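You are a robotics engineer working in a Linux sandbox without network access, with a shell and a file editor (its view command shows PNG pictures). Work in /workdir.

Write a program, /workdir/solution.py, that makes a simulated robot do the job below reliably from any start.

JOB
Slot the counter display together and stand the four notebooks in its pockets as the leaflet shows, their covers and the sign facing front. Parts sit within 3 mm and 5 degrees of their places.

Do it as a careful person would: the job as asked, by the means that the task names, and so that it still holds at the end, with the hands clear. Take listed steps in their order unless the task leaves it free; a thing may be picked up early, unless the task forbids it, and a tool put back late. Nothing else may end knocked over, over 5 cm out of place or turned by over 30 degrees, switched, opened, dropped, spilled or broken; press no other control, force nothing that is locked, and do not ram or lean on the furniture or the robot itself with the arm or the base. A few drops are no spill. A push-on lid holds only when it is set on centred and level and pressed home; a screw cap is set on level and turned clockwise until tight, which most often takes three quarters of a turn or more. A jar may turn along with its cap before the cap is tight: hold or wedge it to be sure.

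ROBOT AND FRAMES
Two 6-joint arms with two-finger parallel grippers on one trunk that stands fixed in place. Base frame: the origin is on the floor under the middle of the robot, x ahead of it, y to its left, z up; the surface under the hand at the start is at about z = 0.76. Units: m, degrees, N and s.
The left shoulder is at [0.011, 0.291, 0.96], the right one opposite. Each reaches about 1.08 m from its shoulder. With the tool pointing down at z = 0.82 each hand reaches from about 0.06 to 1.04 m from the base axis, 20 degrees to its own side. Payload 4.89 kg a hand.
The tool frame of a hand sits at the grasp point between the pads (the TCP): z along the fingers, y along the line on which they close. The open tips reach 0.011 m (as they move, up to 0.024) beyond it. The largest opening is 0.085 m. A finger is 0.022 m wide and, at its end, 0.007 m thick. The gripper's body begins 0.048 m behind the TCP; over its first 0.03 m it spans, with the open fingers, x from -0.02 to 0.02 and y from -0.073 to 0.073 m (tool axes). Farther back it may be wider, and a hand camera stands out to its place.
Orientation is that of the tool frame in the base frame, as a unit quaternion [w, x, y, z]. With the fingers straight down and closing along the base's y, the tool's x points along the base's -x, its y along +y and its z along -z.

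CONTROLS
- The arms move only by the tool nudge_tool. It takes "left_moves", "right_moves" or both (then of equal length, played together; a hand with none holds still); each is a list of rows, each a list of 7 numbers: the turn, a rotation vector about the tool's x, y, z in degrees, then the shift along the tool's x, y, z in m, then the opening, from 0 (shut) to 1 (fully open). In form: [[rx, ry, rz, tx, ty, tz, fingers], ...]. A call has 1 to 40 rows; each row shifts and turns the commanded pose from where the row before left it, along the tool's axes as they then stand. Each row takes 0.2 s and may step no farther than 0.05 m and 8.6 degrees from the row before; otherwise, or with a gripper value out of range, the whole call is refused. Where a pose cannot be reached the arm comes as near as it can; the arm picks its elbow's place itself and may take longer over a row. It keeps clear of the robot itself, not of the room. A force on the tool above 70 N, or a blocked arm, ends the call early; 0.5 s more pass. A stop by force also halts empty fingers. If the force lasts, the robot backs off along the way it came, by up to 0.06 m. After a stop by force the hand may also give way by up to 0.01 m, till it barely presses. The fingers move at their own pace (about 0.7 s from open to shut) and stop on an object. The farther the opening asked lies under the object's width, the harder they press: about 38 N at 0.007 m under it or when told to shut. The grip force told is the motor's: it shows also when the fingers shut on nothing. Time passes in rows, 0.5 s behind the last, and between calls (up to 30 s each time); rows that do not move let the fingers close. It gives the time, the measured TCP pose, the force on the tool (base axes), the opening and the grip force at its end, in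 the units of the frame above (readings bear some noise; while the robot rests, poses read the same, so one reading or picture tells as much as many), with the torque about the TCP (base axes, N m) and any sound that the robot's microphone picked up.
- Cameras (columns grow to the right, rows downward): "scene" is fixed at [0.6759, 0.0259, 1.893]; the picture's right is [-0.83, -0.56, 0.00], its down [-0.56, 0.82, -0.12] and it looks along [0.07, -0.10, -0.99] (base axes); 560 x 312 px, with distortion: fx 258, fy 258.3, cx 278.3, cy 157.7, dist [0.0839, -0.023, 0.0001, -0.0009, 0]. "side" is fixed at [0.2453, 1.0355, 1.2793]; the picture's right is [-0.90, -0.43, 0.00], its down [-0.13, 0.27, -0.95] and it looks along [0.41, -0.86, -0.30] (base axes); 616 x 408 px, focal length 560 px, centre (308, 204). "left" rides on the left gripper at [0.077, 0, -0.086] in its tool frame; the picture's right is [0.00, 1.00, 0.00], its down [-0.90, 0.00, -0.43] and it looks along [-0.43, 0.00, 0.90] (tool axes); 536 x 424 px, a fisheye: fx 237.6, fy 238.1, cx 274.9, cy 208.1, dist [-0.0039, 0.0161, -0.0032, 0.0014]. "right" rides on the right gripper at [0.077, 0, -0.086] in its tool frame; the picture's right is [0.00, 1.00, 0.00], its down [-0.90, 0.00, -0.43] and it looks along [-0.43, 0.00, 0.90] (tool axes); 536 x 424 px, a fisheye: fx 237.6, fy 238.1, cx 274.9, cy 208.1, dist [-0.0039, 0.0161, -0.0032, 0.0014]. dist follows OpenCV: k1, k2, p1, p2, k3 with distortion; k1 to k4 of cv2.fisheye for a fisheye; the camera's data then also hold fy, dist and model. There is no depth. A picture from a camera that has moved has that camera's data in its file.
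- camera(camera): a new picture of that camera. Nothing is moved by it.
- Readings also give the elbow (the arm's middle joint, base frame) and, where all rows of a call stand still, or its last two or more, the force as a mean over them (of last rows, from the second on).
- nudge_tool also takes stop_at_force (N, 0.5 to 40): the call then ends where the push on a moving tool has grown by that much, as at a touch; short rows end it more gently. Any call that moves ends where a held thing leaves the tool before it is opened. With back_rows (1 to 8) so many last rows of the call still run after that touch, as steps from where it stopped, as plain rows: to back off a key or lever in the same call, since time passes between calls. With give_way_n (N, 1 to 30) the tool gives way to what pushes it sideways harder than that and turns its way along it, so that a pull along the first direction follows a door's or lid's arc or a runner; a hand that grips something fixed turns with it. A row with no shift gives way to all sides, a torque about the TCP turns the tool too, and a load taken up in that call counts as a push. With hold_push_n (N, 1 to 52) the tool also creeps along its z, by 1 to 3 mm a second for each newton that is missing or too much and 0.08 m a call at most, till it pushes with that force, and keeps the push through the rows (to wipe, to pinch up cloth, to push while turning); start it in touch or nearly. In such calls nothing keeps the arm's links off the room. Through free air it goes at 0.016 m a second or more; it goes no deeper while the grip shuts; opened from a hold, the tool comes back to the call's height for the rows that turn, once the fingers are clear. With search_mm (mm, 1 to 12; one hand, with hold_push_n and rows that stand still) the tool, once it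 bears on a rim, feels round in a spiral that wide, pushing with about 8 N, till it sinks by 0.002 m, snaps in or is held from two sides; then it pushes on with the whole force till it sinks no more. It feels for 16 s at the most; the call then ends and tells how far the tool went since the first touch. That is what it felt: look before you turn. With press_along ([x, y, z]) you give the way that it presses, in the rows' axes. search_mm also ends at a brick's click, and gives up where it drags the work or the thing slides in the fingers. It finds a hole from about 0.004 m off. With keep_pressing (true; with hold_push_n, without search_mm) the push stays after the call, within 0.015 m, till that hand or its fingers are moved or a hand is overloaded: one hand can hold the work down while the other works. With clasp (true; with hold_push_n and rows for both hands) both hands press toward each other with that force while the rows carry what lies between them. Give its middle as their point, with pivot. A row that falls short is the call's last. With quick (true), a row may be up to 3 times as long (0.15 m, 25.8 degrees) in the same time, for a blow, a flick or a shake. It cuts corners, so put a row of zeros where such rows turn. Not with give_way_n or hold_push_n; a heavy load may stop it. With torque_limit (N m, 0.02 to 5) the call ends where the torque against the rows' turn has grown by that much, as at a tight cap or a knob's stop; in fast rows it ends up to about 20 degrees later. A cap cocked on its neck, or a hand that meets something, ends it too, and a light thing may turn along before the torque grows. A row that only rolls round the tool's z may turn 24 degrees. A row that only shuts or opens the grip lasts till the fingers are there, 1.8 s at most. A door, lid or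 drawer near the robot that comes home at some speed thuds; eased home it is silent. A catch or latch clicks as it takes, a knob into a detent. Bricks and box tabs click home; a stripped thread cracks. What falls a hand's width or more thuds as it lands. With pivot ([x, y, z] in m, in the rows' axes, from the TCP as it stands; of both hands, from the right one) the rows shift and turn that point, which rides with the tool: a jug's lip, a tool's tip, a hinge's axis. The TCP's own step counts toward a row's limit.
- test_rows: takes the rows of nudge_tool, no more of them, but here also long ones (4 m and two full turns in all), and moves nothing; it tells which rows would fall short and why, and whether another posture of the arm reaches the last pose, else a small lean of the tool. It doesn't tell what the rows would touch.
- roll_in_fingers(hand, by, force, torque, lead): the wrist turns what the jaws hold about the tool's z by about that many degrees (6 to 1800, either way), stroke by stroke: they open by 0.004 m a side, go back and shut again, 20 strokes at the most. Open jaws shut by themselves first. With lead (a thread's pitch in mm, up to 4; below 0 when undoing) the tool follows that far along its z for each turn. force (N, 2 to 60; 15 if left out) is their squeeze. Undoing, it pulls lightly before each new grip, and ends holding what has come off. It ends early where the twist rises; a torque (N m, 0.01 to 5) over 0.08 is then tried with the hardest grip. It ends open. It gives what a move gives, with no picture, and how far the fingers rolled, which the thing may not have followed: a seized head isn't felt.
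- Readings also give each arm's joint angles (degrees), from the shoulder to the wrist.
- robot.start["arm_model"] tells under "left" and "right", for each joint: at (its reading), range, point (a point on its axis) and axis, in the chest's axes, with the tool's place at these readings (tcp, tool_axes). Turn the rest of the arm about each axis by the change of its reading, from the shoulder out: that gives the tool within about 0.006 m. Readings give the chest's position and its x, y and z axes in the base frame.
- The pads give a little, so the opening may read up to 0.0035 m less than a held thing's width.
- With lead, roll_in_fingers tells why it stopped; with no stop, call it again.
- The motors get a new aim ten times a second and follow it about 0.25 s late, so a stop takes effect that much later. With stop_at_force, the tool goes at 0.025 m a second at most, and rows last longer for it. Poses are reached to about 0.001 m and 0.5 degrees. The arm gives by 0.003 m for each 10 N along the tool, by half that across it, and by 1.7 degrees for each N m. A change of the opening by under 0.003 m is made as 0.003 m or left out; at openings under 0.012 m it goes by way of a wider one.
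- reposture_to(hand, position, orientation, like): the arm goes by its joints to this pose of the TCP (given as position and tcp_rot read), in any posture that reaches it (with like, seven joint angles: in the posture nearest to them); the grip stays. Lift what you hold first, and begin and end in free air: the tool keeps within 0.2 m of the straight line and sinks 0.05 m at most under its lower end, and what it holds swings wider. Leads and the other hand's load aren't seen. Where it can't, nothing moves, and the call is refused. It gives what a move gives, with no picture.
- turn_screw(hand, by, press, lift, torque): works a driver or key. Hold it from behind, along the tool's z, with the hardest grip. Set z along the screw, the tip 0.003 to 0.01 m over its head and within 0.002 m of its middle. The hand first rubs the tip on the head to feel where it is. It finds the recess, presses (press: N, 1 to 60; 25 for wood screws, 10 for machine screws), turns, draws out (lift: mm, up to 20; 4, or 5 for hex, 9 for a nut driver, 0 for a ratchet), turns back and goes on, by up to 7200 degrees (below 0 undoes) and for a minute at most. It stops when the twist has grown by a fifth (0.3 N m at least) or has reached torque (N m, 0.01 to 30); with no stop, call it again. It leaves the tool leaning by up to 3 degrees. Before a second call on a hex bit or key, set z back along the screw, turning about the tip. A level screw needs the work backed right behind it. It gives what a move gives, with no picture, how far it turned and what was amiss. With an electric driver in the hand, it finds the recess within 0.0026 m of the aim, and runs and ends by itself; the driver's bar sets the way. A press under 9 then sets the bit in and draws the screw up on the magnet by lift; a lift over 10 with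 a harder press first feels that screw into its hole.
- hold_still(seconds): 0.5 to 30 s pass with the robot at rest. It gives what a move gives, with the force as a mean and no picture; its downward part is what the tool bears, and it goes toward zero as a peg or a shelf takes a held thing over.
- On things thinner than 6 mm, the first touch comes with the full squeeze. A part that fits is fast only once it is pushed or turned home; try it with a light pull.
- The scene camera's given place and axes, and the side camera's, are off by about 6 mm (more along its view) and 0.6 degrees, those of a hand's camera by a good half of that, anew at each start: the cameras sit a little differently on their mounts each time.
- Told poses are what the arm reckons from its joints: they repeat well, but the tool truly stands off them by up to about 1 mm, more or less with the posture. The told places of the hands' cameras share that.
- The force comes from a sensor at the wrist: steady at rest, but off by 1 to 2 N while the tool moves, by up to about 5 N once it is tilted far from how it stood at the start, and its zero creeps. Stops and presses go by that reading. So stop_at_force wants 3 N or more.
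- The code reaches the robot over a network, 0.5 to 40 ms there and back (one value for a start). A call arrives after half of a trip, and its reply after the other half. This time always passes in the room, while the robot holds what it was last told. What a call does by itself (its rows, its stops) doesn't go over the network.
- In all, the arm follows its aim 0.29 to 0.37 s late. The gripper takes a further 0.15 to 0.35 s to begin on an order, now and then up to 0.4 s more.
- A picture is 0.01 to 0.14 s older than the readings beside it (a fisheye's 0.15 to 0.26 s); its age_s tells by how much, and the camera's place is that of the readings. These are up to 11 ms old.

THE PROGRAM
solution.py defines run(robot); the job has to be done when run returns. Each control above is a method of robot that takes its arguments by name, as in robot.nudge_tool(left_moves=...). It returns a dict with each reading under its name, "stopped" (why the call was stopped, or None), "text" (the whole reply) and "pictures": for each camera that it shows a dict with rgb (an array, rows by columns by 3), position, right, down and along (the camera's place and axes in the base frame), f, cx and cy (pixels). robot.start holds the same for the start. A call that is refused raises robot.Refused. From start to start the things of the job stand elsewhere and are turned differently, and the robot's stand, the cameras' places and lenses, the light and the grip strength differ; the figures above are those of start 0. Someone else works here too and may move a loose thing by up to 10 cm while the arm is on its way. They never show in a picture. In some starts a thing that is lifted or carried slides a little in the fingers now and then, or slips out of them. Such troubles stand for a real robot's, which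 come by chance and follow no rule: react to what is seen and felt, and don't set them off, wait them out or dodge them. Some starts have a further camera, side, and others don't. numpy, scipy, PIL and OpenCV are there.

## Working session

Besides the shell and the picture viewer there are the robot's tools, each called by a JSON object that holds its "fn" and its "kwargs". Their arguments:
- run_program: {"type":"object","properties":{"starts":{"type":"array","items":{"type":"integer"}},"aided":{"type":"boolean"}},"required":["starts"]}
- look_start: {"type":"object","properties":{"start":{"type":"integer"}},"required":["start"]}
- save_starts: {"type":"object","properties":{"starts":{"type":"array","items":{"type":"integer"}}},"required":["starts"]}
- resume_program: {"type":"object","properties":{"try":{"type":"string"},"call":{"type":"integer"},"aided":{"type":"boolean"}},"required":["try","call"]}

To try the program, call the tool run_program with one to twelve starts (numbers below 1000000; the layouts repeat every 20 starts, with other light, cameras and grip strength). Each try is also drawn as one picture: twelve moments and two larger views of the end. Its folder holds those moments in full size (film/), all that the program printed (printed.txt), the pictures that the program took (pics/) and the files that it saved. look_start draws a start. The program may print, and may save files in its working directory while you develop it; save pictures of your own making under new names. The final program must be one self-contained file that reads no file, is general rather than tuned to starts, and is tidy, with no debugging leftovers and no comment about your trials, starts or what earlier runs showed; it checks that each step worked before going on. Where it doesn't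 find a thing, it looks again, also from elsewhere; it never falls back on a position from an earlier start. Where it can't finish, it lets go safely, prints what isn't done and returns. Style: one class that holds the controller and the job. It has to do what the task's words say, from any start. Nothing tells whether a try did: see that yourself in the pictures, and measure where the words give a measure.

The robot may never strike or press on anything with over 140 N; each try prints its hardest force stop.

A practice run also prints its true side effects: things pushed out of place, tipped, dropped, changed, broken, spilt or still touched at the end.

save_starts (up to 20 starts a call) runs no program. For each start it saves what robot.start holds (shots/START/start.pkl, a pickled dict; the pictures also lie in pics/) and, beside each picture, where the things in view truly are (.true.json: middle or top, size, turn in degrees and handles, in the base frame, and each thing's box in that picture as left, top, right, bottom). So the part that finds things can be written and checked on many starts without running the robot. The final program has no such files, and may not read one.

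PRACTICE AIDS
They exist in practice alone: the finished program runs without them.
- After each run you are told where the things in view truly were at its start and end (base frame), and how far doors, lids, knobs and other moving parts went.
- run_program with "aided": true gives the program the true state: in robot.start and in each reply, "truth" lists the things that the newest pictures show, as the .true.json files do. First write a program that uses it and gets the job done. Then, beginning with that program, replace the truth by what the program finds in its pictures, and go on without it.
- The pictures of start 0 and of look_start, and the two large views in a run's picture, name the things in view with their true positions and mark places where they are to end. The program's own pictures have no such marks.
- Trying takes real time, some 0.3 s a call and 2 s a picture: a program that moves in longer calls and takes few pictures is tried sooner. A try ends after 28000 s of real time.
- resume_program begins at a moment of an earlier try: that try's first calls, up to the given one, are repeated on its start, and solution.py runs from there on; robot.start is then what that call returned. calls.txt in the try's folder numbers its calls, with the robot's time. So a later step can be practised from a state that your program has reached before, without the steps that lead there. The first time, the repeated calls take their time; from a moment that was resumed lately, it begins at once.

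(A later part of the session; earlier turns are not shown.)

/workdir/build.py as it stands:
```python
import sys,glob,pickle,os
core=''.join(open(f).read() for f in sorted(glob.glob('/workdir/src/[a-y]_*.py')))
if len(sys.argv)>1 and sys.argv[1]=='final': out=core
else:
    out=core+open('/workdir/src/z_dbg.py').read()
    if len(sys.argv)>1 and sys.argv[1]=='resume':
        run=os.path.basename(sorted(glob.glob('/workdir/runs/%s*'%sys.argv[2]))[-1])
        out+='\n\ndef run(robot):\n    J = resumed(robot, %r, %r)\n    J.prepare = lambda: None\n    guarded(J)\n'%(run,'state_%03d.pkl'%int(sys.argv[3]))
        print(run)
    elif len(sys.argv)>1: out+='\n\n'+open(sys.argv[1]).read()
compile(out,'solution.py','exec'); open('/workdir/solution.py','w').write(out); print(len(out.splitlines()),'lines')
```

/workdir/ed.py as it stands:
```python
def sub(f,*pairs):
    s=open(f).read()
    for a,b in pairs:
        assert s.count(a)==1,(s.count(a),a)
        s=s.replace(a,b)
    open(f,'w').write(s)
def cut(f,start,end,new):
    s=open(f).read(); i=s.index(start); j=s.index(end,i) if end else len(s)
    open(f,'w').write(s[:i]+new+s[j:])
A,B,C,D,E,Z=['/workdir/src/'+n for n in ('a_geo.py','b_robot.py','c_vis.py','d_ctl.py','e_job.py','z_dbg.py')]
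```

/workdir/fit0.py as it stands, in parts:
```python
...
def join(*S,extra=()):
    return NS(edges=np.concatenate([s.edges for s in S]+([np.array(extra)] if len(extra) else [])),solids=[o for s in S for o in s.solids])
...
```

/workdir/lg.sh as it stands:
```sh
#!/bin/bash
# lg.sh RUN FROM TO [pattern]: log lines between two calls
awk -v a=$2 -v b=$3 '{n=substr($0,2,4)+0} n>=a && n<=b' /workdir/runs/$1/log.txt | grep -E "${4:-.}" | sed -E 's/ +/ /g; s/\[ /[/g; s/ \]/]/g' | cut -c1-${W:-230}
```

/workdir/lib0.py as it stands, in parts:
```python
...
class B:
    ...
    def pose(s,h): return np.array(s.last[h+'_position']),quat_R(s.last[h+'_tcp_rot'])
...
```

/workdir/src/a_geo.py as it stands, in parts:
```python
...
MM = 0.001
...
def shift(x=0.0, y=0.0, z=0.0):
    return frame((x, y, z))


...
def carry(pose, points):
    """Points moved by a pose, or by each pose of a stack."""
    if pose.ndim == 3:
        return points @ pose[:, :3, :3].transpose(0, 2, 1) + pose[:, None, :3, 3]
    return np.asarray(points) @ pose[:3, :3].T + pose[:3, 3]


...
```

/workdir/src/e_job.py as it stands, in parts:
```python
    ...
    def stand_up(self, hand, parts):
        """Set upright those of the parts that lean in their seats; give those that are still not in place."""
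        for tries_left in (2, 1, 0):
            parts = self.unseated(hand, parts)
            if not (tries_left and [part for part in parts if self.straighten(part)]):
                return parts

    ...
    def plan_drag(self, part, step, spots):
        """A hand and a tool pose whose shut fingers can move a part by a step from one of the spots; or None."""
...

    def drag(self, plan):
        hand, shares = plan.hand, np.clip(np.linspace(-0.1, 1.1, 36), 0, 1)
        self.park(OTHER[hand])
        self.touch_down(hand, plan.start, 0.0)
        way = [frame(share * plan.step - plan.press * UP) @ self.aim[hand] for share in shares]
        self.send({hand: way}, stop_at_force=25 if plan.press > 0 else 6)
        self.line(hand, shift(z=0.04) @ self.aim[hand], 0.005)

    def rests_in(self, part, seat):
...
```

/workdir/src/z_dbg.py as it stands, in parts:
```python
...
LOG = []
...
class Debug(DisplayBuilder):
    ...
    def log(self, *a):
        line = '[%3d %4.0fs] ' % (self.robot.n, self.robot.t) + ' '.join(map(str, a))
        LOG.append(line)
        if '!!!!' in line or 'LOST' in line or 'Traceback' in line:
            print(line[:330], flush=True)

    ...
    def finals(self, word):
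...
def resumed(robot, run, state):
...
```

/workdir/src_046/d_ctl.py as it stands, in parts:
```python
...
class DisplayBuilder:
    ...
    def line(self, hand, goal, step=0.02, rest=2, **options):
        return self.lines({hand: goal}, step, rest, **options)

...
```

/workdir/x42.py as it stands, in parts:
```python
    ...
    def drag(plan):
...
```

{"fn": "resume_program", "kwargs": {"try": "046_start114", "call": 444, "aided": true}}

```text
start 114: the program ran to its end; ended at 1350 s after 17 calls; force stops 0; side effects: none; picture: runs/049_start114/film.png
truly, at the start (base frame, m): plywood cheek middle [0.669, -0.15, 0.816], turned -87.0 degrees; plywood cheek middle [0.671, -0.19, 0.816], turned -87.0 degrees; plywood cheek middle [0.673, -0.23, 0.816], turned -87.0 degrees; low cross panel middle [0.696, 0.349, 0.795], turned -123.0 degrees; medium cross panel middle [0.738, 0.322, 0.808], turned -123.0 degrees; tall cross panel middle [0.78, 0.295, 0.82], turned -123.0 degrees; display sign middle [0.82, 0.269, 0.881], turned -123.0 degrees; green display notebook middle [0.585, -0.343, 0.841], turned -112.0 degrees; purple display notebook middle [0.631, -0.362, 0.841], turned -112.0 degrees; red display notebook middle [0.678, -0.38, 0.841], turned -112.0 degrees; orange display notebook middle [0.724, -0.399, 0.841], turned -112.0 degrees; notebook holder middle [0.655, -0.371, 0.781], turned -112.0 degrees; cheek holder middle [0.671, -0.19, 0.773], turned -87.0 degrees; display base middle [0.75, 0.02, 0.785], turned -90.0 degrees; panel holder middle [0.759, 0.308, 0.775], turned -123.0 degrees
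truly, at the end (base frame, m): plywood cheek middle [0.75, 0.121, 0.812], turned -90.0 degrees; plywood cheek middle [0.75, 0.018, 0.812], turned -90.0 degrees; plywood cheek middle [0.75, -0.085, 0.812], turned -90.0 degrees; low cross panel middle [0.718, 0.018, 0.808], turned -90.0 degrees; medium cross panel middle [0.734, 0.018, 0.82], turned -90.0 degrees; tall cross panel middle [0.75, 0.018, 0.833], turned -90.0 degrees; display sign middle [0.78, 0.018, 0.893], turned -90.0 degrees; green display notebook middle [0.725, -0.032, 0.853], turned -90.0 degrees; purple display notebook middle [0.746, -0.033, 0.883], turned -90.0 degrees; red display notebook middle [0.726, 0.07, 0.853], turned -90.0 degrees; orange display notebook middle [0.741, 0.068, 0.883], turned -90.0 degrees; display base middle [0.75, 0.019, 0.785], turned -90.0 degrees; cheek holder middle [0.671, -0.192, 0.773], turned -88.0 degrees; leaflet middle [1.039, 0.059, 0.893], turned -90.0 degrees; notebook holder middle [0.655, -0.371, 0.781], turned -112.0 degrees; panel holder middle [0.761, 0.307, 0.775], turned -123.0 degrees
[  0    0s] !!! straighten purple notebook [0.49 0.09 0.35] [-2.85 -0.12 -0.1 ] 
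[  5 1335s] touch_down right [ 0.46  0.52 -0.76] [0.3 0.3 0.3]
[  6 1335s] touched tool [742.7 -34.1 980.2] F [0.3 0.3 0.3] ([0.746, -0.033, 0.883], 3, [0.81, 0.956])
[  8 1343s] dragged tool [734.1 -34.3 980. ] F [0.2 0.8 2.7] ([0.742, -0.033, 0.883], 0, [0.81, 0.956])
[ 10 1346s] off tool [ 733.6  -33.9 1018.7] F [ 0.8  1.4 -0.9] ([0.746, -0.033, 0.883], 3, [0.81, 0.956])
[ 12 1347s] off tool [ 733.6  -33.9 1018.7] F [ 0.8  1.4 -0.9] ([0.746, -0.033, 0.883], 3, [0.81, 0.956])
[ 14 1348s] off tool [ 733.6  -33.9 1018.7] F [ 0.8  1.4 -0.9] ([0.746, -0.033, 0.883], 3, [0.81, 0.956])
[ 16 1349s] off tool [ 733.6  -33.9 1018.7] F [ 0.8  1.4 -0.9] ([0.746, -0.033, 0.883], 3, [0.81, 0.956])
```

```bash
cd /workdir && python3 - <<'EOF'
from ed import *
sub(E, ('''        self.line(hand, shift(z=0.04) @ self.aim[hand], 0.005)
''', '''        for rise, step in ((plan.press + 2 * MM, 0.25 * MM), (0.04, 0.005)):
            self.line(hand, shift(z=rise) @ self.aim[hand], step)
'''), ('''    def drag(self, plan):
''', '''    def drag(self, plan):
        """Move a part with the finger tips; they leave it slowly, so as not to flick it."""
'''))
EOF
cat > x41.py <<'EOF'
def run(robot):
    J = resumed(robot, '046_start114', 'state_444.pkl')
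    for p in J.notebooks:
        p.on = J.base
    try:
        J.log('left', [p.name for p in J.stand_up('right', J.notebooks)])
        J.finals('after')
        for moves in (((0, 16), (3, 16), (1, 16), (2, 16)), ((0, -11), (1, -11), (2, -15), (3, -15))):
            for i, mm in moves:
                p = J.notebooks[i]
                top, front = carry(p.pose, (0, 0, p.shape.high[2])), -p.pose[:3, 1] * (1, 1, 0)
                plan = J.plan_drag(p, front * mm * MM, [(top + aside * MM * front, 2 * MM, aside / 10) for aside in range(0, 15, 2)])
                if plan:
                    J.drag(plan)
            J.finals('tipped')
            J.poor_views = []
            J.log('left', [p.name for p in J.stand_up('right', J.notebooks)])
            J.finals('after')
    except Exception:
        J.log(traceback.format_exc())
    open('log.txt', 'w').write('\n'.join(LOG) + '\n')
EOF
python3 build.py x41.py
```

```text
2689 lines
```

{"fn": "resume_program", "kwargs": {"try": "046_start114", "call": 444, "aided": true}}

```text
start 114: the program ran to its end; ended at 1498 s after 45 calls; force stops 0; side effects: display does not stay where it was left; picture: runs/050_start114/film.png
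truly, at the start (base frame, m): plywood cheek middle [0.669, -0.15, 0.816], turned -87.0 degrees; plywood cheek middle [0.671, -0.19, 0.816], turned -87.0 degrees; plywood cheek middle [0.673, -0.23, 0.816], turned -87.0 degrees; low cross panel middle [0.696, 0.349, 0.795], turned -123.0 degrees; medium cross panel middle [0.738, 0.322, 0.808], turned -123.0 degrees; tall cross panel middle [0.78, 0.295, 0.82], turned -123.0 degrees; display sign middle [0.82, 0.269, 0.881], turned -123.0 degrees; green display notebook middle [0.585, -0.343, 0.841], turned -112.0 degrees; purple display notebook middle [0.631, -0.362, 0.841], turned -112.0 degrees; red display notebook middle [0.678, -0.38, 0.841], turned -112.0 degrees; orange display notebook middle [0.724, -0.399, 0.841], turned -112.0 degrees; notebook holder middle [0.655, -0.371, 0.781], turned -112.0 degrees; cheek holder middle [0.671, -0.19, 0.773], turned -87.0 degrees; display base middle [0.75, 0.02, 0.785], turned -90.0 degrees; panel holder middle [0.759, 0.308, 0.775], turned -123.0 degrees
truly, at the end (base frame, m): plywood cheek middle [0.749, 0.121, 0.812], turned -90.0 degrees; plywood cheek middle [0.75, 0.018, 0.812], turned -90.0 degrees; plywood cheek middle [0.75, -0.085, 0.812], turned -90.0 degrees; low cross panel middle [0.718, 0.019, 0.808], turned -90.0 degrees; medium cross panel middle [0.733, 0.018, 0.82], turned -90.0 degrees; tall cross panel middle [0.749, 0.018, 0.833], turned -90.0 degrees; display sign middle [0.779, 0.018, 0.893], turned -90.0 degrees; green display notebook middle [0.72, -0.032, 0.853], turned -90.0 degrees; purple display notebook middle [0.742, -0.033, 0.883], turned -90.0 degrees; red display notebook middle [0.725, 0.07, 0.853], turned -90.0 degrees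; orange display notebook middle [0.736, 0.068, 0.883], turned -90.0 degrees; display base middle [0.75, 0.019, 0.785], turned -90.0 degrees; panel holder middle [0.761, 0.307, 0.775], turned -123.0 degrees; cheek holder middle [0.671, -0.192, 0.773], turned -88.0 degrees; leaflet middle [1.039, 0.059, 0.893], turned -90.0 degrees
[489 1498s] Traceback (most recent call last):
  File "solution.py", line 2682, in run
    J.drag(plan)
    ~~~~~~^^^^^^
  File "solution.py", line 2617, in drag
    super().drag(plan)
    ~~~~~~~~~~~~^^^^^^
  File "solution.py", line 2155, in drag
    self.touch_down(hand, plan.start, 0.0)
    ~~~~~~~~~~~~~~~^^^^^^^^^^^^^^^^^^^
```

```bash
cd /workdir && W=190 ./lg.sh 050_start114 0 990 '(after|tipped) .*notebook|straighten|drag|left \[|Trace|send'
```

```text
[451 1336s] !!! straighten purple notebook [0.76 0.11 0.34] [-2.84 -0.19 -0.29] vs truth [-1.01 -1.99 -1.01] yaw -0.2 tilt 3
[451 1336s] !!! drag right [742.56 -34.79 981.13] [0.26 0. -0.97] [0. 1. 0.] [-7.66 0.03 0.] 0.002
[462 1372s] left []
[463 1372s] after green notebook [-0.75 0.5 0.] tilt 0 [0.78, 0.926]
[463 1372s] after red notebook [0.25 -0.5 0.] tilt 0 [0.78, 0.926]
[463 1372s] after purple notebook [0.25 -0.5 0.] tilt 0 [0.81, 0.956]
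[463 1372s] after orange notebook [-0.75 -2.5 0.] tilt 0 [0.81, 0.956]
[463 1372s] !!! drag left [717.94 -33.94 950.43] [0.26 0. -0.97] [0.97 0. 0.26] [-16. 0. -0.] 0.002
[467 1404s] send left 24 {'stop_at_force': 12} err [-1.76 -2.13 0.08] [0.06 -0.33 0.04] F [0.7 1.3 2.] gap 0.0 []
[472 1414s] touch_down left [0.06 0.14 -0.93] [1. 0.7 2.4]
[475 1429s] !!! drag left [740.03 67.26 979.4] [0. 0. -1.] [0. 1. 0.] [-16. -0.23 -0.] 0.002
[479 1444s] touch_down left [0.87 -0.16 0.2] [1.4 1.4 1.9]
[480 1452s] send left 36 {'stop_at_force': 25} err [-2.5 0.49 -1.79] [0.08 -0.31 0.08] F [2.6 0.4 4.9] gap 0.0 []
[482 1459s] !!! drag right [716.52 68.53 950.56] [0.26 0. -0.97] [-0.97 0. -0.26] [-16. -0.19 0.] 0.002
[487 1495s] send right 7 {'stop_at_force': 12} err [0.33 -1.67 -2.08] [0.27 -0.02 -0.16] F [0.5 -1.4 8.] gap 0.0 []
[489 1498s] Traceback (most recent call last):
 J.drag(plan)
 File "solution.py", line 2617, in drag
 super().drag(plan)
 File "solution.py", line 2155, in drag
```

```bash
cd /workdir && ls && wc -l src/*.py && cat build.py && ls runs | tail -20
```

```text
bench.py
build.py
cal0.py
devlib.py
dl.py
e1.py
e2.py
e3.py
e4.py
e5.py
e6.py
e7.py
ed.py
faces.png
fit0.py
kin0.py
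lg.sh
lib0.py
mount9.pkl
pics
recheck.py
rect0.py
replay.py
runs
shots
show.py
solution.py
src
src_013
src_015
src_017
src_020
src_026
src_028
src_031
src_036
src_043
src_046
start0
t_cal.py
t_cand.py
t_col.py
t_col2.py
t_cream.py
t_dbg1.py
t_faces.py
t_find.py
t_h2.py
t_hall.py
t_hold.py
t_hunt.py
t_hunt2.py
t_ik.py
t_leaf.py
t_leaf2.py
t_mc.py
t_mend.py
t_nb.py
t_nbs.py
t_p2.py
t_p3.py
t_p4.py
t_plan.py
t_pr.py
t_press.py
t_resc.py
t_seat.py
t_show.py
t_show2.py
t_sight.py
t_slide.py
t_stats.py
t_tipmap.py
t_tipwhy.py
t_top.py
t_tp.py
t_tr.py
t_warm.py
t_way.py
t_zoom.py
track.py
v
vis0.py
x1.py
x2.py
x20.py
x21.py
x22.py
x23.py
x24.py
x25.py
x26.py
x27.py
x27a.py
x3.py
x30.py
x31.py
x4.py
x40.py
x41.py
x42.py
zoom.py
   293 src/a_geo.py
   259 src/b_robot.py
   408 src/c_vis.py
   588 src/d_ctl.py
   814 src/e_job.py
   304 src/z_dbg.py
  2666 total
import sys,glob,pickle,os
core=''.join(open(f).read() for f in sorted(glob.glob('/workdir/src/[a-y]_*.py')))
if len(sys.argv)>1 and sys.argv[1]=='final': out=core
else:
    out=core+open('/workdir/src/z_dbg.py').read()
    if len(sys.argv)>1 and sys.argv[1]=='resume':
        run=os.path.basename(sorted(glob.glob('/workdir/runs/%s*'%sys.argv[2]))[-1])
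        out+='\n\ndef run(robot):\n    J = resumed(robot, %r, %r)\n    J.prepare = lambda: None\n    guarded(J)\n'%(run,'state_%03d.pkl'%int(sys.argv[3]))
        print(run)
    elif len(sys.argv)>1: out+='\n\n'+open(sys.argv[1]).read()
compile(out,'solution.py','exec'); open('/workdir/solution.py','w').write(out); print(len(out.splitlines()),'lines')
043_start108
043_start109
044_start107
045_start107
046_start110
046_start111
046_start112
046_start113
046_start114
046_start115
046_start116
046_start117
046_start118
046_start119
046_start124
046_start129
047_start114
048_start114
049_start114
050_start114
```

```bash
cd /workdir && cat src/e_job.py | sed -n 1,520p
```

```text
    def plan_detour(self, part):
        """A move within the part's rack that makes the part easier to take, if one is worth it."""
        best = Record(cost=self.plan_grasp(part, part.home).cost - DETOUR_COST, mover=None)
        if best.cost < 0 or part.on is self.base:
            return best
        neighbours = family(part.on, self.bodies)[1:]
        free = [seat for seat in part.on.seats if all(other.seat is not seat for other in neighbours)]
        for mover in neighbours if free else ():
            cost = self.plan_grasp(mover, free[0]).cost
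            before = mover.seat, mover.pose
            mover.seat, mover.pose = free[0], part.on.pose @ free[0].pose
            cost += self.plan_grasp(part, part.home).cost
            mover.seat, mover.pose = before
            if cost < best.cost:
                best = Record(cost=cost, mover=mover, seat=free[0])
        return best

    # ------------------------------------------------------------ taking a part

    def post_watch(self, hand, seat):
        """Bring the other hand to where it sees the held part's face as the part enters the seat.

        A tall part is watched from further off and more squarely."""
        hold, goal, watcher = self.held[hand], seat.on.pose @ seat.pose, OTHER[hand]
        tools = self.sweep(hold.part, goal, inverse(hold.pose), seat.hover)[[0, 3, 6]]
        others = np.concatenate([self.robot_balls(hand, tool) for tool in tools])
        extra = max(0.0, 1.5 * hold.part.shape.high[2] - 0.23)

        def cost(tools, outward, distances):
            return (2 * np.abs(outward[:, 2] - 0.55 + 2 * extra) + 4 * np.abs(distances - 0.23 - extra)
                    + 3 * np.maximum(0, 0.7 - np.abs(outward @ goal[:3, 1])) + 0.3 * turned(tools, DOWN))

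        target = goal[:3, 3] + UP * (seat.mouth + 0.01 + extra)
        tools = list(islice(self.viewpoints(watcher, target, cost, others), 60))
        costs = [vagueness(self.imagine(watcher, tool), hold.part, self.bodies) * (1 + rank / 120)
                 for rank, tool in enumerate(tools)]
        self.go_to_first(watcher, (tools[index] for index in np.argsort(costs)))

    def approach(self, part, seat):
        """Bring a hand before the part, following the part if it has been moved; give the plan."""
        for _ in range(5):
            plan = self.plan_grasp(part, seat)
            if not plan.hand:
                raise RuntimeError(f"no hand can take the {part.name}")
            hand, planned = plan.hand, part.pose
            tool = planned @ plan.grasp
            self.park(OTHER[hand])
            view = self.look_at(hand, tool[:3, 3] - 0.03 * UP, tool, 0.28)
            if not self.locate([view], part.on):
                self.seek(hand, part.on)
            if apart(planned, part.pose)[0] > 0.012:
                continue
            planned, above = part.pose, self.aim[hand]
            self.come_before(part, plan)
            if self.locate([self.look(hand)], part.on) and apart(planned, part.pose)[0] < 5 * MM:
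                return plan
            self.travel(hand, above, stop_at_force=12)
        raise RuntimeError(f"the {part.name} is not where the hand can take it")

    def come_before(self, part, plan):
        self.set_fingers(plan.hand, plan.kind.opening)
        self.travel(plan.hand, part.pose @ self.stand_off(part, plan.grasp), stop_at_force=12)

    def seek(self, hand, body):
        """Look for the base or a rack from higher up and from other sides."""
        for yaw, lean in ((0, 0), (-40 * SIDE[hand], -20), (30 * SIDE[hand], -30)):
            view = self.look_at(hand, body.pose[:3, 3], turn("z", yaw) @ turn("y", lean) @ DOWN, 0.34)
            if self.locate([view], body):
                return
        raise RuntimeError(f"the {body.name} is not to be found")

    def grip(self, part, plan):
        """Slide the open fingers onto the part before them and shut them."""
        hand, kind = plan.hand, plan.kind
        stand_off, tool = part.pose @ self.stand_off(part, plan.grasp), part.pose @ plan.grasp
        self.line(hand, stand_off, 0.006)
        part.on, unloaded = None, self.force(hand)
        blocked = self.line(hand, tool, 0.005, stop_at_force=6)
        if not blocked:
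            if kind.sink:
                self.line(hand, tool @ shift(z=kind.sink), MM, stop_at_force=3)
            self.set_fingers(hand, 0.0)
        if blocked or not self.bears_on(hand, kind.width):
            self.set_fingers(hand, kind.opening)
            self.line(hand, stand_off, 0.01)
            raise RuntimeError(f"the fingers missed the {part.name}")
        grasp = inverse(part.pose) @ self.tool(hand) if kind.sink else plan.grasp
        self.held[hand] = Record(part=part, grasp=grasp, pose=inverse(grasp), width=kind.width,
                                 final=plan.final, unloaded=unloaded)

    def lift(self, hand, rise, **options):
        self.line(hand, shift(z=rise) @ self.aim[hand], 0.004, **options)
        self.check_hold(hand)

    def pick(self, part, seat):
        """Take a part from its seat and lift it clear."""
        plan = self.approach(part, seat)
        self.grip(part, plan)
        self.lift(plan.hand, part.seat.hover)

    # ------------------------------------------------------------ setting a part

    def measure_hold(self, hand, seat):
        """Measure, with both cameras, how the held part stands to what it is to be set in.

        The part can only have slid in its own plane; across it the fit takes up the cameras' errors."""
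        hold, holder = self.held[hand], seat.on
        part = hold.part
        views = own, watching = self.look(hand), self.look(OTHER[hand])
        self.check_hold(hand)
        if self.match(views, family(holder, self.bodies)) < FAIR_MATCH and not self.locate(views, holder):
            self.seek(OTHER[hand], holder)
            raise RuntimeError(f"the {holder.name} is not where it was")
        start = self.tool(hand) @ inverse(hold.grasp) @ to_pose(to_step(hold.grasp @ hold.pose) * IN_PLANE)
        pivot, results = frame(inverse(hold.pose)[:3, 3]), []
        for searches in SLIDES:
            part.pose = start
            for steps in searches:
                search(views, part, self.bodies, steps, pivot, coarse=True)
            free = self.freedoms(holder) + [(part, spread((5, 0.5, 5), (0.3, 4, 0.3)), part.pose),
                                            (watching, spread(1.5, 0.3), np.eye(4))]
            refine(views, family(holder, self.bodies) + [part], self.bodies, free, (4, 3, 2, 1.5, 1.5))
            colours, edges = agreement([watching], [part], self.bodies, STILL)[:, 0]
            if part.support > 0.52 - 0.02 * len(self.poor_views) and edges > 0.33:
                results.append((part.support + colours + edges - 0.02 * len(searches), part.pose))
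            if results and searches:
                break
        if not results:
            part.pose = start
            self.poor_views.append(watching)
            raise RuntimeError(f"the {part.name} does not show in the fingers")
        part.pose = max(results, key=lambda result: result[0])[1]
        hold.pose = inverse(self.tool(hand)) @ part.pose

    def check_grasp(self, hand, seat):
        """A part that has turned in the fingers may have to be taken anew."""
        hold = self.held[hand]
        if apart(hold.grasp, inverse(hold.pose))[1] > 6:
            way = self.sweep(hold.part, seat.on.pose @ seat.pose, inverse(hold.pose), seat.hover)
            if self.strain(hand, way, hold.part, round(hold.width + LEAST_ROOM, 3)) == np.inf:
                hold.final = False
                raise RuntimeError(f"the {hold.part.name} has turned in the fingers")

    def offset(self, part, seat, height=0.0):
        """How far the ends of the part's foot are from their places: along, across and in height."""
        foot = np.outer((-1, 1), (part.shape.high[0], 0, 0))
        goal = seat.on.pose @ seat.pose @ shift(z=height)
        return np.abs(carry(inverse(goal) @ part.pose, foot) - foot).max(0)

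    def height(self, part, seat):
        return (inverse(seat.on.pose @ seat.pose) @ part.pose)[2, 3]

    def over(self, hand, seat, height, aside=(0, 0)):
        """The tool pose that has the held part at a height over its seat."""
        return seat.on.pose @ seat.pose @ shift(*aside, height) @ inverse(self.held[hand].pose)

    def align(self, hand, seat):
        """Bring the held part just over the mouth of its seat."""
        part, height = self.held[hand].part, seat.mouth + 3 * MM
        for _ in range(6):
            self.measure_hold(hand, seat)
            self.check_grasp(hand, seat)
            off = self.offset(part, seat, height)
            if np.all(off < (1.5 * MM, 1.0 * MM, 2.5 * MM)):
                return
            if np.hypot(*off[:2]) > 8 * MM:
                self.travel(hand, self.over(hand, seat, seat.hover))
            else:
                self.line(hand, self.over(hand, seat, height), 0.005, stop_at_force=6)
        if np.any(off > 3 * MM):
            raise RuntimeError(f"the {part.name} does not come over its place")

    def lower(self, hand, seat, level, force):
        """Let the held part down to a level in its seat, or till it bears that force."""
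        part, start = self.held[hand].part, self.aim[hand]
        height = self.height(part, seat)
        levels = [height]
        while levels[-1] > level or len(levels) < 2:
            careful = levels[-1] > seat.mouth - 4 * MM or levels[-1] < 3 * MM
            levels.append(levels[-1] - (1 if careful else 2.5) * MM)
        self.send({hand: [shift(z=step - height) @ start for step in levels[1:]]}, stop_at_force=force)
        self.check_hold(hand)

    def enter(self, hand, seat):
        """Bring the held part's foot into the mouth of its seat, feeling for it if need be."""
        part = self.held[hand].part
        self.lower(hand, seat, seat.mouth - 8 * MM, 4)
        if seat.narrow and self.height(part, seat) > seat.mouth - 2.5 * MM:
            down = [float(value) for value in -self.aim[hand][2, :3]]
            self.send({hand: [self.aim[hand]] * 2}, hold_push_n=10, search_mm=2.5, press_along=down)
            self.check_hold(hand)
        return self.height(part, seat) < seat.mouth - 2.5 * MM

    def sway_down(self, hand, seat):
        """Sway the held panel lengthwise as its slots come onto the cheeks, to catch one that leans."""
        part = self.held[hand].part
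        rise = (CHEEK_SLOTS[part.name][1] + 1.5) * MM - self.height(part, seat)
        start, along = shift(z=rise) @ self.aim[hand], part.pose[:3, 0]
        if not self.line(hand, start, 0.0025, 0, stop_at_force=13):
            way = [frame(MM * (2.2 * np.sin(row * np.pi / 4) * along - 0.2 * row * UP)) @ start
                   for row in range(1, 25)]
            self.send({hand: way}, stop_at_force=13)

    def push_in(self, hand, seat):
        """Push the held part into a snug seat; tell whether it would stand there by itself."""
        part = self.held[hand].part
        if part.name in ("low panel", "medium panel"):
            self.sway_down(hand, seat)
        self.lower(hand, seat, -2 * MM, 13)
        return self.height(part, seat) < seat.mouth - 8 * MM

    def get_past(self, hand, seat):
        """Step round the top of a wall that the held part has landed on."""
        part = self.held[hand].part
        landed = self.height(part, seat)
        for aside in np.array([(2.5, 0), (-2.5, 0), (0, 1.5), (0, -1.5)]) * MM:
            self.line(hand, self.over(hand, seat, landed + 7 * MM, aside), 0.003, stop_at_force=6)
            self.lower(hand, seat, landed - 11 * MM, 4)
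            if self.height(part, seat) < landed - 8 * MM:
                return True
        return False

    def let_down(self, hand, seat):
        """Let the held part down onto the floor of a loose seat, in its middle."""
        part = self.held[hand].part
        for _ in range(3):
            self.lower(hand, seat, -8 * MM, 4)
            height = self.height(part, seat)
            if height < 6 * MM:
                if not seat.narrow and self.offset(part, seat)[:2].max() > 1.3 * MM:
                    self.line(hand, self.over(hand, seat, height + 0.3 * MM), MM, stop_at_force=4)
                return True
            if seat.narrow or not self.get_past(hand, seat):
                break
        return False

    def raise_to(self, hand, seat, height):
        """Lift the held part straight up over its seat; tell whether something holds it back."""
        rise = max(0.0, height - self.height(self.held[hand].part, seat))
        return self.line(hand, shift(z=rise) @ self.aim[hand], 0.003, stop_at_force=4)

    def insert(self, hand, seat):
        """Bring the held part into a seat; where that fails, lift it clear again."""
        part, sink = self.held[hand].part, self.push_in if seat.corners else self.let_down
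        self.travel(hand, self.over(hand, seat, seat.hover))
        self.post_watch(hand, seat)
        try:
            for _ in range(3):
                self.align(hand, seat)
                if self.enter(hand, seat) and sink(hand, seat):
                    return
                if self.raise_to(hand, seat, seat.mouth + 6 * MM) and seat.corners:
                    return
            raise RuntimeError(f"the {part.name} does not go into the {seat.on.name}")
        except self.troubles:
            if self.held[hand]:
                self.raise_to(hand, seat, seat.hover)
            raise

    def let_go(self, hand):
        hold = self.held[hand]
        self.held[hand] = None
        self.set_fingers(hand, min(FULL_GAP, hold.width + LEAST_ROOM))
        away = self.aim[hand] @ inverse(hold.grasp) @ self.stand_off(hold.part, hold.grasp)
        if all(self.line(hand, away @ shift(z=-0.01), 0.005, 3, stop_at_force=force) for force in (4, 4, 8)):
            raise RuntimeError(f"the fingers do not come off the {hold.part.name}")

    def release(self, hand, seat):
        part = self.held[hand].part
        part.on, part.seat = seat.on, seat
        self.let_go(hand)

    def pressing_way(self, hand, part, corner, rise):
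        """Free tool poses that bring the shut finger tips before, over and onto a part's corner.

        The hand leans only in the part's plane, so that it does not push the part over;
        an upright hand bears on the top edge beside the corner."""
        place = part.seat.on.pose @ part.seat.pose @ corner.place
        upright = frame(axes=inverse(part.seat.pose)[:3, :3])
        options = lattice((0, 12, 20, 28, 34, 40), (0, -3, -5), around(90, 30))
        tools = np.array([place @ shift(y=across * MM) @ turn("y", lean * corner.outward)
                          @ shift(x=(0.04 * lean if lean else -20) * corner.outward * MM) @ upright
                          @ turn("z", -yaw * SIDE[hand]) @ DOWN @ shift(z=-finger_tip(0))
                          for lean, across, yaw in options])
        ways = np.array([shift(z=rise) @ tools @ shift(z=-0.03), shift(z=rise) @ tools, tools])
        joints, ease = solve_joints(self.arms[hand], np.concatenate(ways))
        room = self.clearances(hand, joints, 0.0, self.robot_balls(OTHER[hand]), part).min(1)
        room = np.where(ease > 15, room, 0).reshape(3, -1).min(0)
        if room.max() < 3 * MM:
            raise NoWay(f"the {hand} hand cannot press on the {part.name}")
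        costs = np.abs(options - (12, 0, 10)) @ (1, 1, 0.1) + 8 * np.maximum(0, 7 - room / MM)
        return ways[:, np.where(room < 3 * MM, np.inf, costs).argmin()]

    def press(self, tools, push):
        """Aim off the tool poses by a push; give how far over its pose each hand comes to bear."""
        goals = {hand: frame(push) @ tool for hand, tool in tools.items()}
        if not self.lines(goals, 0.003, stop_at_force=40):
            self.aim.update(goals)
        return np.array([(inverse(tools[hand]) @ self.tool(hand))[2, 3] / tools[hand][2, 2]
                         for hand in HANDS if hand in tools])

    def bear_down(self, tools):
        """Press ever harder till the hands are at their poses; tell whether they bear about there.

        Leaning cheeks wedge a panel with one end high; a push toward that end sets them upright."""
        aside = 0.0
        for depth in (0.009, 0.012, 0.015, 0.019):
            heights = self.press(tools, aside * self.base.pose[:3, 1] - depth * UP)
            if heights.max() < MM:
                break
            aside = np.clip(aside + heights[0] - heights[-1], -3 * MM, 3 * MM)
        return heights.min() > -5 * MM and heights.mean() < 2.5 * MM

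    def press_home(self, part, first="left"):
        """Press a part straight down, a panel at both ends at once; tell whether it stands on the base."""
        rise, before, over, tools = max(0.0, self.height(part, part.seat)) + 0.018, {}, {}, {}
        corners = dict(zip(HANDS if len(part.seat.corners) == 2 else [first], part.seat.corners))
        for hand in sorted(corners, key=lambda hand: hand != first):
            before[hand], over[hand], tools[hand] = self.pressing_way(hand, part, corners[hand], rise)
            self.set_fingers(hand, 0.0)
            self.travel(hand, before[hand])
        home = not self.lines(over, 0.005, stop_at_force=5) and self.bear_down(tools)
        self.lines(over, 0.005, 0)
        self.lines(before, 0.01)
        part.pose = part.seat.on.pose @ part.seat.pose
        return home

    def seated(self, views, part):
        """Whether the views show the part in its seat; where they show it at all, it is fitted to them."""
        seat, holder = part.seat, part.seat.on
        part.pose = holder.pose @ seat.pose
        search(views, part, self.bodies, leans(7), shift(z=0.01))
        free = [entry for entry in self.freedoms(holder) if entry[0] is not part]
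        free.append((part, spread((2, 2, 1), (3, 1, 2)), seat.pose))
        free += [(view, spread(1.5, 0.3), np.eye(4)) for view in views[1:]]
        self.fit(views, holder, free, (4, 3, 2, 1.5))
        if part.support > 0.5:
            return self.rests_in(part, seat)
        part.pose = holder.pose @ seat.pose
        return False

    def unseated(self, hand, parts):
        """Those of the parts of one holder that none of several views shows in their seats."""
        holder, views = parts[0].seat.on, []
        self.park(OTHER[hand])
        for yaw in (-35, 10, -65):
            target = np.mean([(holder.pose @ part.seat.pose @ part.middle)[:3, 3] for part in parts], 0)
            wish = turn("z", yaw * SIDE[hand]) @ turn("y", -25) @ DOWN
            views.append(self.look_at(hand, target + 0.02 * UP, wish, max(0.28, 1.5 * parts[0].shape.high[2])))
            if self.locate(views[-1:], holder):
                parts = [part for part in parts if not self.seated(views[-1:], part)]
            if not parts:
                break
            self.poor_views.append(views[-1])
        return [part for part in parts if not self.seated(views, part)]

    def straighten(self, part):
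        """Draw the top of a part that leans in its seat back over its foot; tell whether that was done."""
        top, front = carry(part.pose, (0, 0, part.shape.high[2])), -part.pose[:3, 1] * (1, 1, 0)
        step = front * (front @ (part.pose[:3, 3] - top))
        if np.linalg.norm(step) < 3 * MM or self.offset(part, part.seat).max() > 4 * MM:
            return False
        plan = self.plan_drag(part, step, [(top + aside * MM * front, 2 * MM, aside / 10) for aside in range(0, 13, 2)])
        if plan:
            self.drag(plan)
            part.pose = part.seat.on.pose @ part.seat.pose
        return bool(plan)

    def stand_up(self, hand, parts):
        """Set upright those of the parts that lean in their seats; give those that are still not in place."""
        for tries_left in (2, 1, 0):
            parts = self.unseated(hand, parts)
            if not (tries_left and [part for part in parts if self.straighten(part)]):
                return parts

    # ------------------------------------------------------------ taking up a fallen part

    def trace(self, part):
        """Find a part that has left the fingers: first near where it was last, then further off."""
        last = np.r_[(part.pose @ part.middle)[:2, 3], self.table]
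        self.bodies = self.besides(part)
        for hand in HANDS:
            if self.aim[hand][2, 3] < self.table + 0.26:
                self.line(hand, shift(z=0.08) @ self.aim[hand], 0.008, stop_at_force=8)
        for aside in ((0, 0, 0), (-0.15, 0, 0), (0.05, -0.2, 0), (0.05, 0.2, 0)):
            spot, views = last + aside, []
            for hand, yaw, lean in (("right", 0, 15), ("right", 80, -15), ("left", -80, -15), ("left", 0, -25)):
                self.park(OTHER[hand])
                wish = turn("z", yaw) @ turn("y", lean) @ DOWN
                views.append(self.look_at(hand, spot + 0.05 * UP, wish, 0.34))
            for holder in [self.base] + self.racks:
                if np.linalg.norm(holder.pose[:3, 3] - spot) < 0.3:
                    self.locate(views, holder)
            if self.hunt(views, part, spot):
                return
        raise NoWay(f"the {part.name} is lost")

    def take(self, part, plan):
        """Grip a part that is in no seat, after a close look at it."""
        self.come_before(part, plan)
        near = [hand for hand in HANDS if apart(self.aim[hand], PARKED[hand])[0] > 0.01]
        self.sight([self.look(hand) for hand in near], part)
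        self.grip(part, plan)

    def arms_apart(self, ways, gaps, part):
        """The least distance between the arms, and from each to all but the part, on their ways."""
        room, balls = np.inf, {}
        for hand, tools in ways.items():
            joints, ease = solve_joints(self.arms[hand], tools)
            if ease.min() < 12:
                return -1.0
            balls[hand] = np.concatenate([placed(tools, gripper_balls(gaps[hand])),
                                          forward(self.arms[hand], joints)[1]], 1)
            room = min([room] + [body_clearance(balls[hand], body).min() for body in self.besides(part)])
        return min([room] + [ball_clearance(left, right) / 2 for left, right in zip(*balls.values())])

    def strain(self, hand, way, part, gap=0.0):
        """How awkward it is for a hand to go through tool poses at a part; inf if it cannot."""
        joints, ease = solve_joints(self.arms[hand], way)
        room = self.clearances(hand, joints, gap, NOWHERE, part)[:, :-2].min() if ease.min() > 15 else 0
        if room < 4 * MM:
            return np.inf
        return max(0, 35 - ease.min()) / 25 + 0.03 * np.max(joints[:, 5] ** 2) + 30 * max(0, 0.02 - room)

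    def table_room(self, points):
        """How far a set of points, or each of a stack, is inside the working space round the base."""
        x, y, _ = np.moveaxis(carry(inverse(self.base.pose), points), -1, 0)
        return np.minimum(np.minimum(x + 0.42, 0.3 - x), 0.5 - np.abs(y)).min(-1)

    def tippings(self, part):
        """The ways in which a lying part is free to swing up about an edge that rests on the table.

        Each has the hinge (x across the part), the last pose, the path and the outward directions of the
        far edge, and the heights of a finger tip that goes down with the near edge to keep it on the table."""
        half, centre = (part.shape.high - part.shape.low) / 2, part.pose @ part.middle
        for spin in (0, 90, 180, 270):
            length, breadth = half[[0, 2]] if spin % 180 == 0 else half[[2, 0]]
            foot = centre @ turn("y", spin) @ turn("x", -90 * np.sign(centre[2, 1])) @ shift(-length, 0, -half[1])
            ends = carry(foot, [(0, breadth, 0), (0, -breadth, 0)])
            if np.abs(ends[:, 2] - self.table).max() > 4 * MM or self.table_room(ends) < 0:
                continue
            hinge = shift(*foot[:2, 3], self.table) @ turn("z", np.arctan2(foot[1, 0], foot[0, 0]) / DEG)
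            angles = np.linspace(np.arcsin(foot[2, 0]), TIPPED * DEG, ARC_STEPS)
            rising = np.array([hinge @ shift(part.thickness * np.sin(angle)) @ turn("y", -angle / DEG)
                               for angle in angles])
            poses = rising @ inverse(foot) @ part.pose
            balls = placed(poses[4::4], plate_balls(part.shape, MM))
            if min(body_clearance(balls, body).min() for body in self.besides(part)) > 0:
                path = [frame(point, hinge[:3, :3]) for point in (rising @ shift(2 * length, 0, 2 * MM))[:, :3, 3]]
                yield Record(hinge=hinge, shape=part.shape, pose=poses[-1], cost=2 * abs(length - 0.07),
                             path=np.array(path), outward=rising[:, :3, 0],
                             heights=np.maximum(0, part.thickness * np.cos(angles) - 3.5 * MM))

    def plan_tipping(self, part, seat):
        """How one hand can stop an edge of a lying part while the other raises it by the opposite one."""
        plans, palm = [], gripper_balls(0.0)[gripper_balls(0.0)[:, 2] < -0.01]
        for tipping in self.tippings(part):
            stops, pushes = [], []
            places = np.array([tipping.hinge @ shift(z=height) for height in tipping.heights])
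            for lean, tilt, yaw in lattice((12, 16, 20), around(40, 20), around(180, 45)[1:]):
                stop = places @ tip_poses(lean, tilt, yaw, 1)
                if body_clearance(placed(stop[-1], palm), tipping) > 2 * MM:
                    stops.append((lean / 20 + abs(tilt) / 12 + (yaw % 180 > 0), stop))
                push = tipping.path @ tip_poses(lean, tilt, yaw, -1)
                pushes.append((lean / 100 + abs(tilt) / 12 + 0.4 * np.sin(yaw * DEG) ** 4, push))
            for hand in HANDS:
                stopping = [(cost + self.strain(hand, way[::16], part), way) for cost, way in stops]
                pushing = [(cost + self.strain(OTHER[hand], way[::8], part), way) for cost, way in pushes]
                plans += [Record(cost=tipping.cost + first + second, hand=hand, stop=stop, push=push, tipping=tipping)
                          for (first, stop), (second, push) in product(stopping, pushing) if first + second < np.inf]
        tried = []
        for plan in sorted(plans, key=lambda plan: plan.cost):
            hand, pusher, tipped = plan.hand, OTHER[plan.hand], plan.tipping.pose
            if sum(plan.tipping is other.tipping and hand == other.hand for other in tried) > 1:
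                continue
            if self.arms_apart({hand: plan.stop[::4], pusher: plan.push[::4]},
                               dict.fromkeys(HANDS, 0.0), part) < 5 * MM:
                continue
            tried.append(plan)

            def fits(_, grasp):
                ways = {hand: self.sweep(part, tipped, grasp, 0)[:4], pusher: plan.push[[-1] * 4]}
                return self.arms_apart(ways, {hand: part.faces.opening, pusher: 0.0}, part) > 4 * MM

            beside = placed(inverse(tipped), self.robot_balls(pusher, plan.push[-1], 0.0))
            plan.grip = self.plan_grasp(part, seat, tipped, hands=[hand], beside=beside, fits=fits)
            if plan.grip.hand:
                return plan
        return None

    def touch_down(self, hand, tool, clear):
        """Lower the shut fingers to a pose, or till they just clear the table where it is that near."""
        self.set_fingers(hand, 0.0)
        self.travel(hand, shift(z=0.025) @ tool, stop_at_force=12)
        if self.line(hand, shift(z=7 * MM) @ tool, 0.004, 0, stop_at_force=4):
            raise RuntimeError(f"the {hand} hand touches something too early")
        touched = self.line(hand, shift(z=-5 * MM) @ tool, MM, stop_at_force=3)
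        self.line(hand, shift(z=clear) @ self.aim[hand] if touched else tool)

    def tip_up(self, part, plan):
        """Raise a lying part onto an edge with both hands, and grip it with the one that stopped it."""
        hand, pusher, along = plan.hand, OTHER[plan.hand], plan.tipping.hinge[:3, 0]
        self.park(pusher)
        self.touch_down(hand, frame(-4 * MM * along) @ plan.stop[0], plan.tipping.heights[0])
        self.touch_down(pusher, frame(4 * MM * along) @ plan.push[0], MM)
        if not self.line(pusher, frame(-0.022 * along) @ self.aim[pusher], MM, stop_at_force=4):
            raise RuntimeError(f"the fingers pass the edge of the {part.name}")
        slid, set_off = (frame((self.tool(one) - way[0])[:3, 3])
                         for one, way in ((pusher, plan.push), (hand, plan.stop)))
        depth, rest, outward = 6 * MM, self.force(pusher), plan.tipping.outward
        for first, last in ((0, 0), (0, 12), (12, 22), (22, 32)):
            steps = np.minimum(np.arange(first + 2, last + 5, 2), last)
            paths = {pusher: [frame(-depth * outward[step]) @ slid @ plan.push[step] for step in steps],
                     hand: list(set_off @ plan.stop[steps])}
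            if self.send(paths):
                raise RuntimeError(f"the {part.name} does not swing up")
            self.aim.update({one: path[-1] for one, path in paths.items()})
            push = (self.force(pusher) - rest) @ outward[last]
            depth = max(4.5 * MM, depth + 0.3 * (9 - push) * MM)
```

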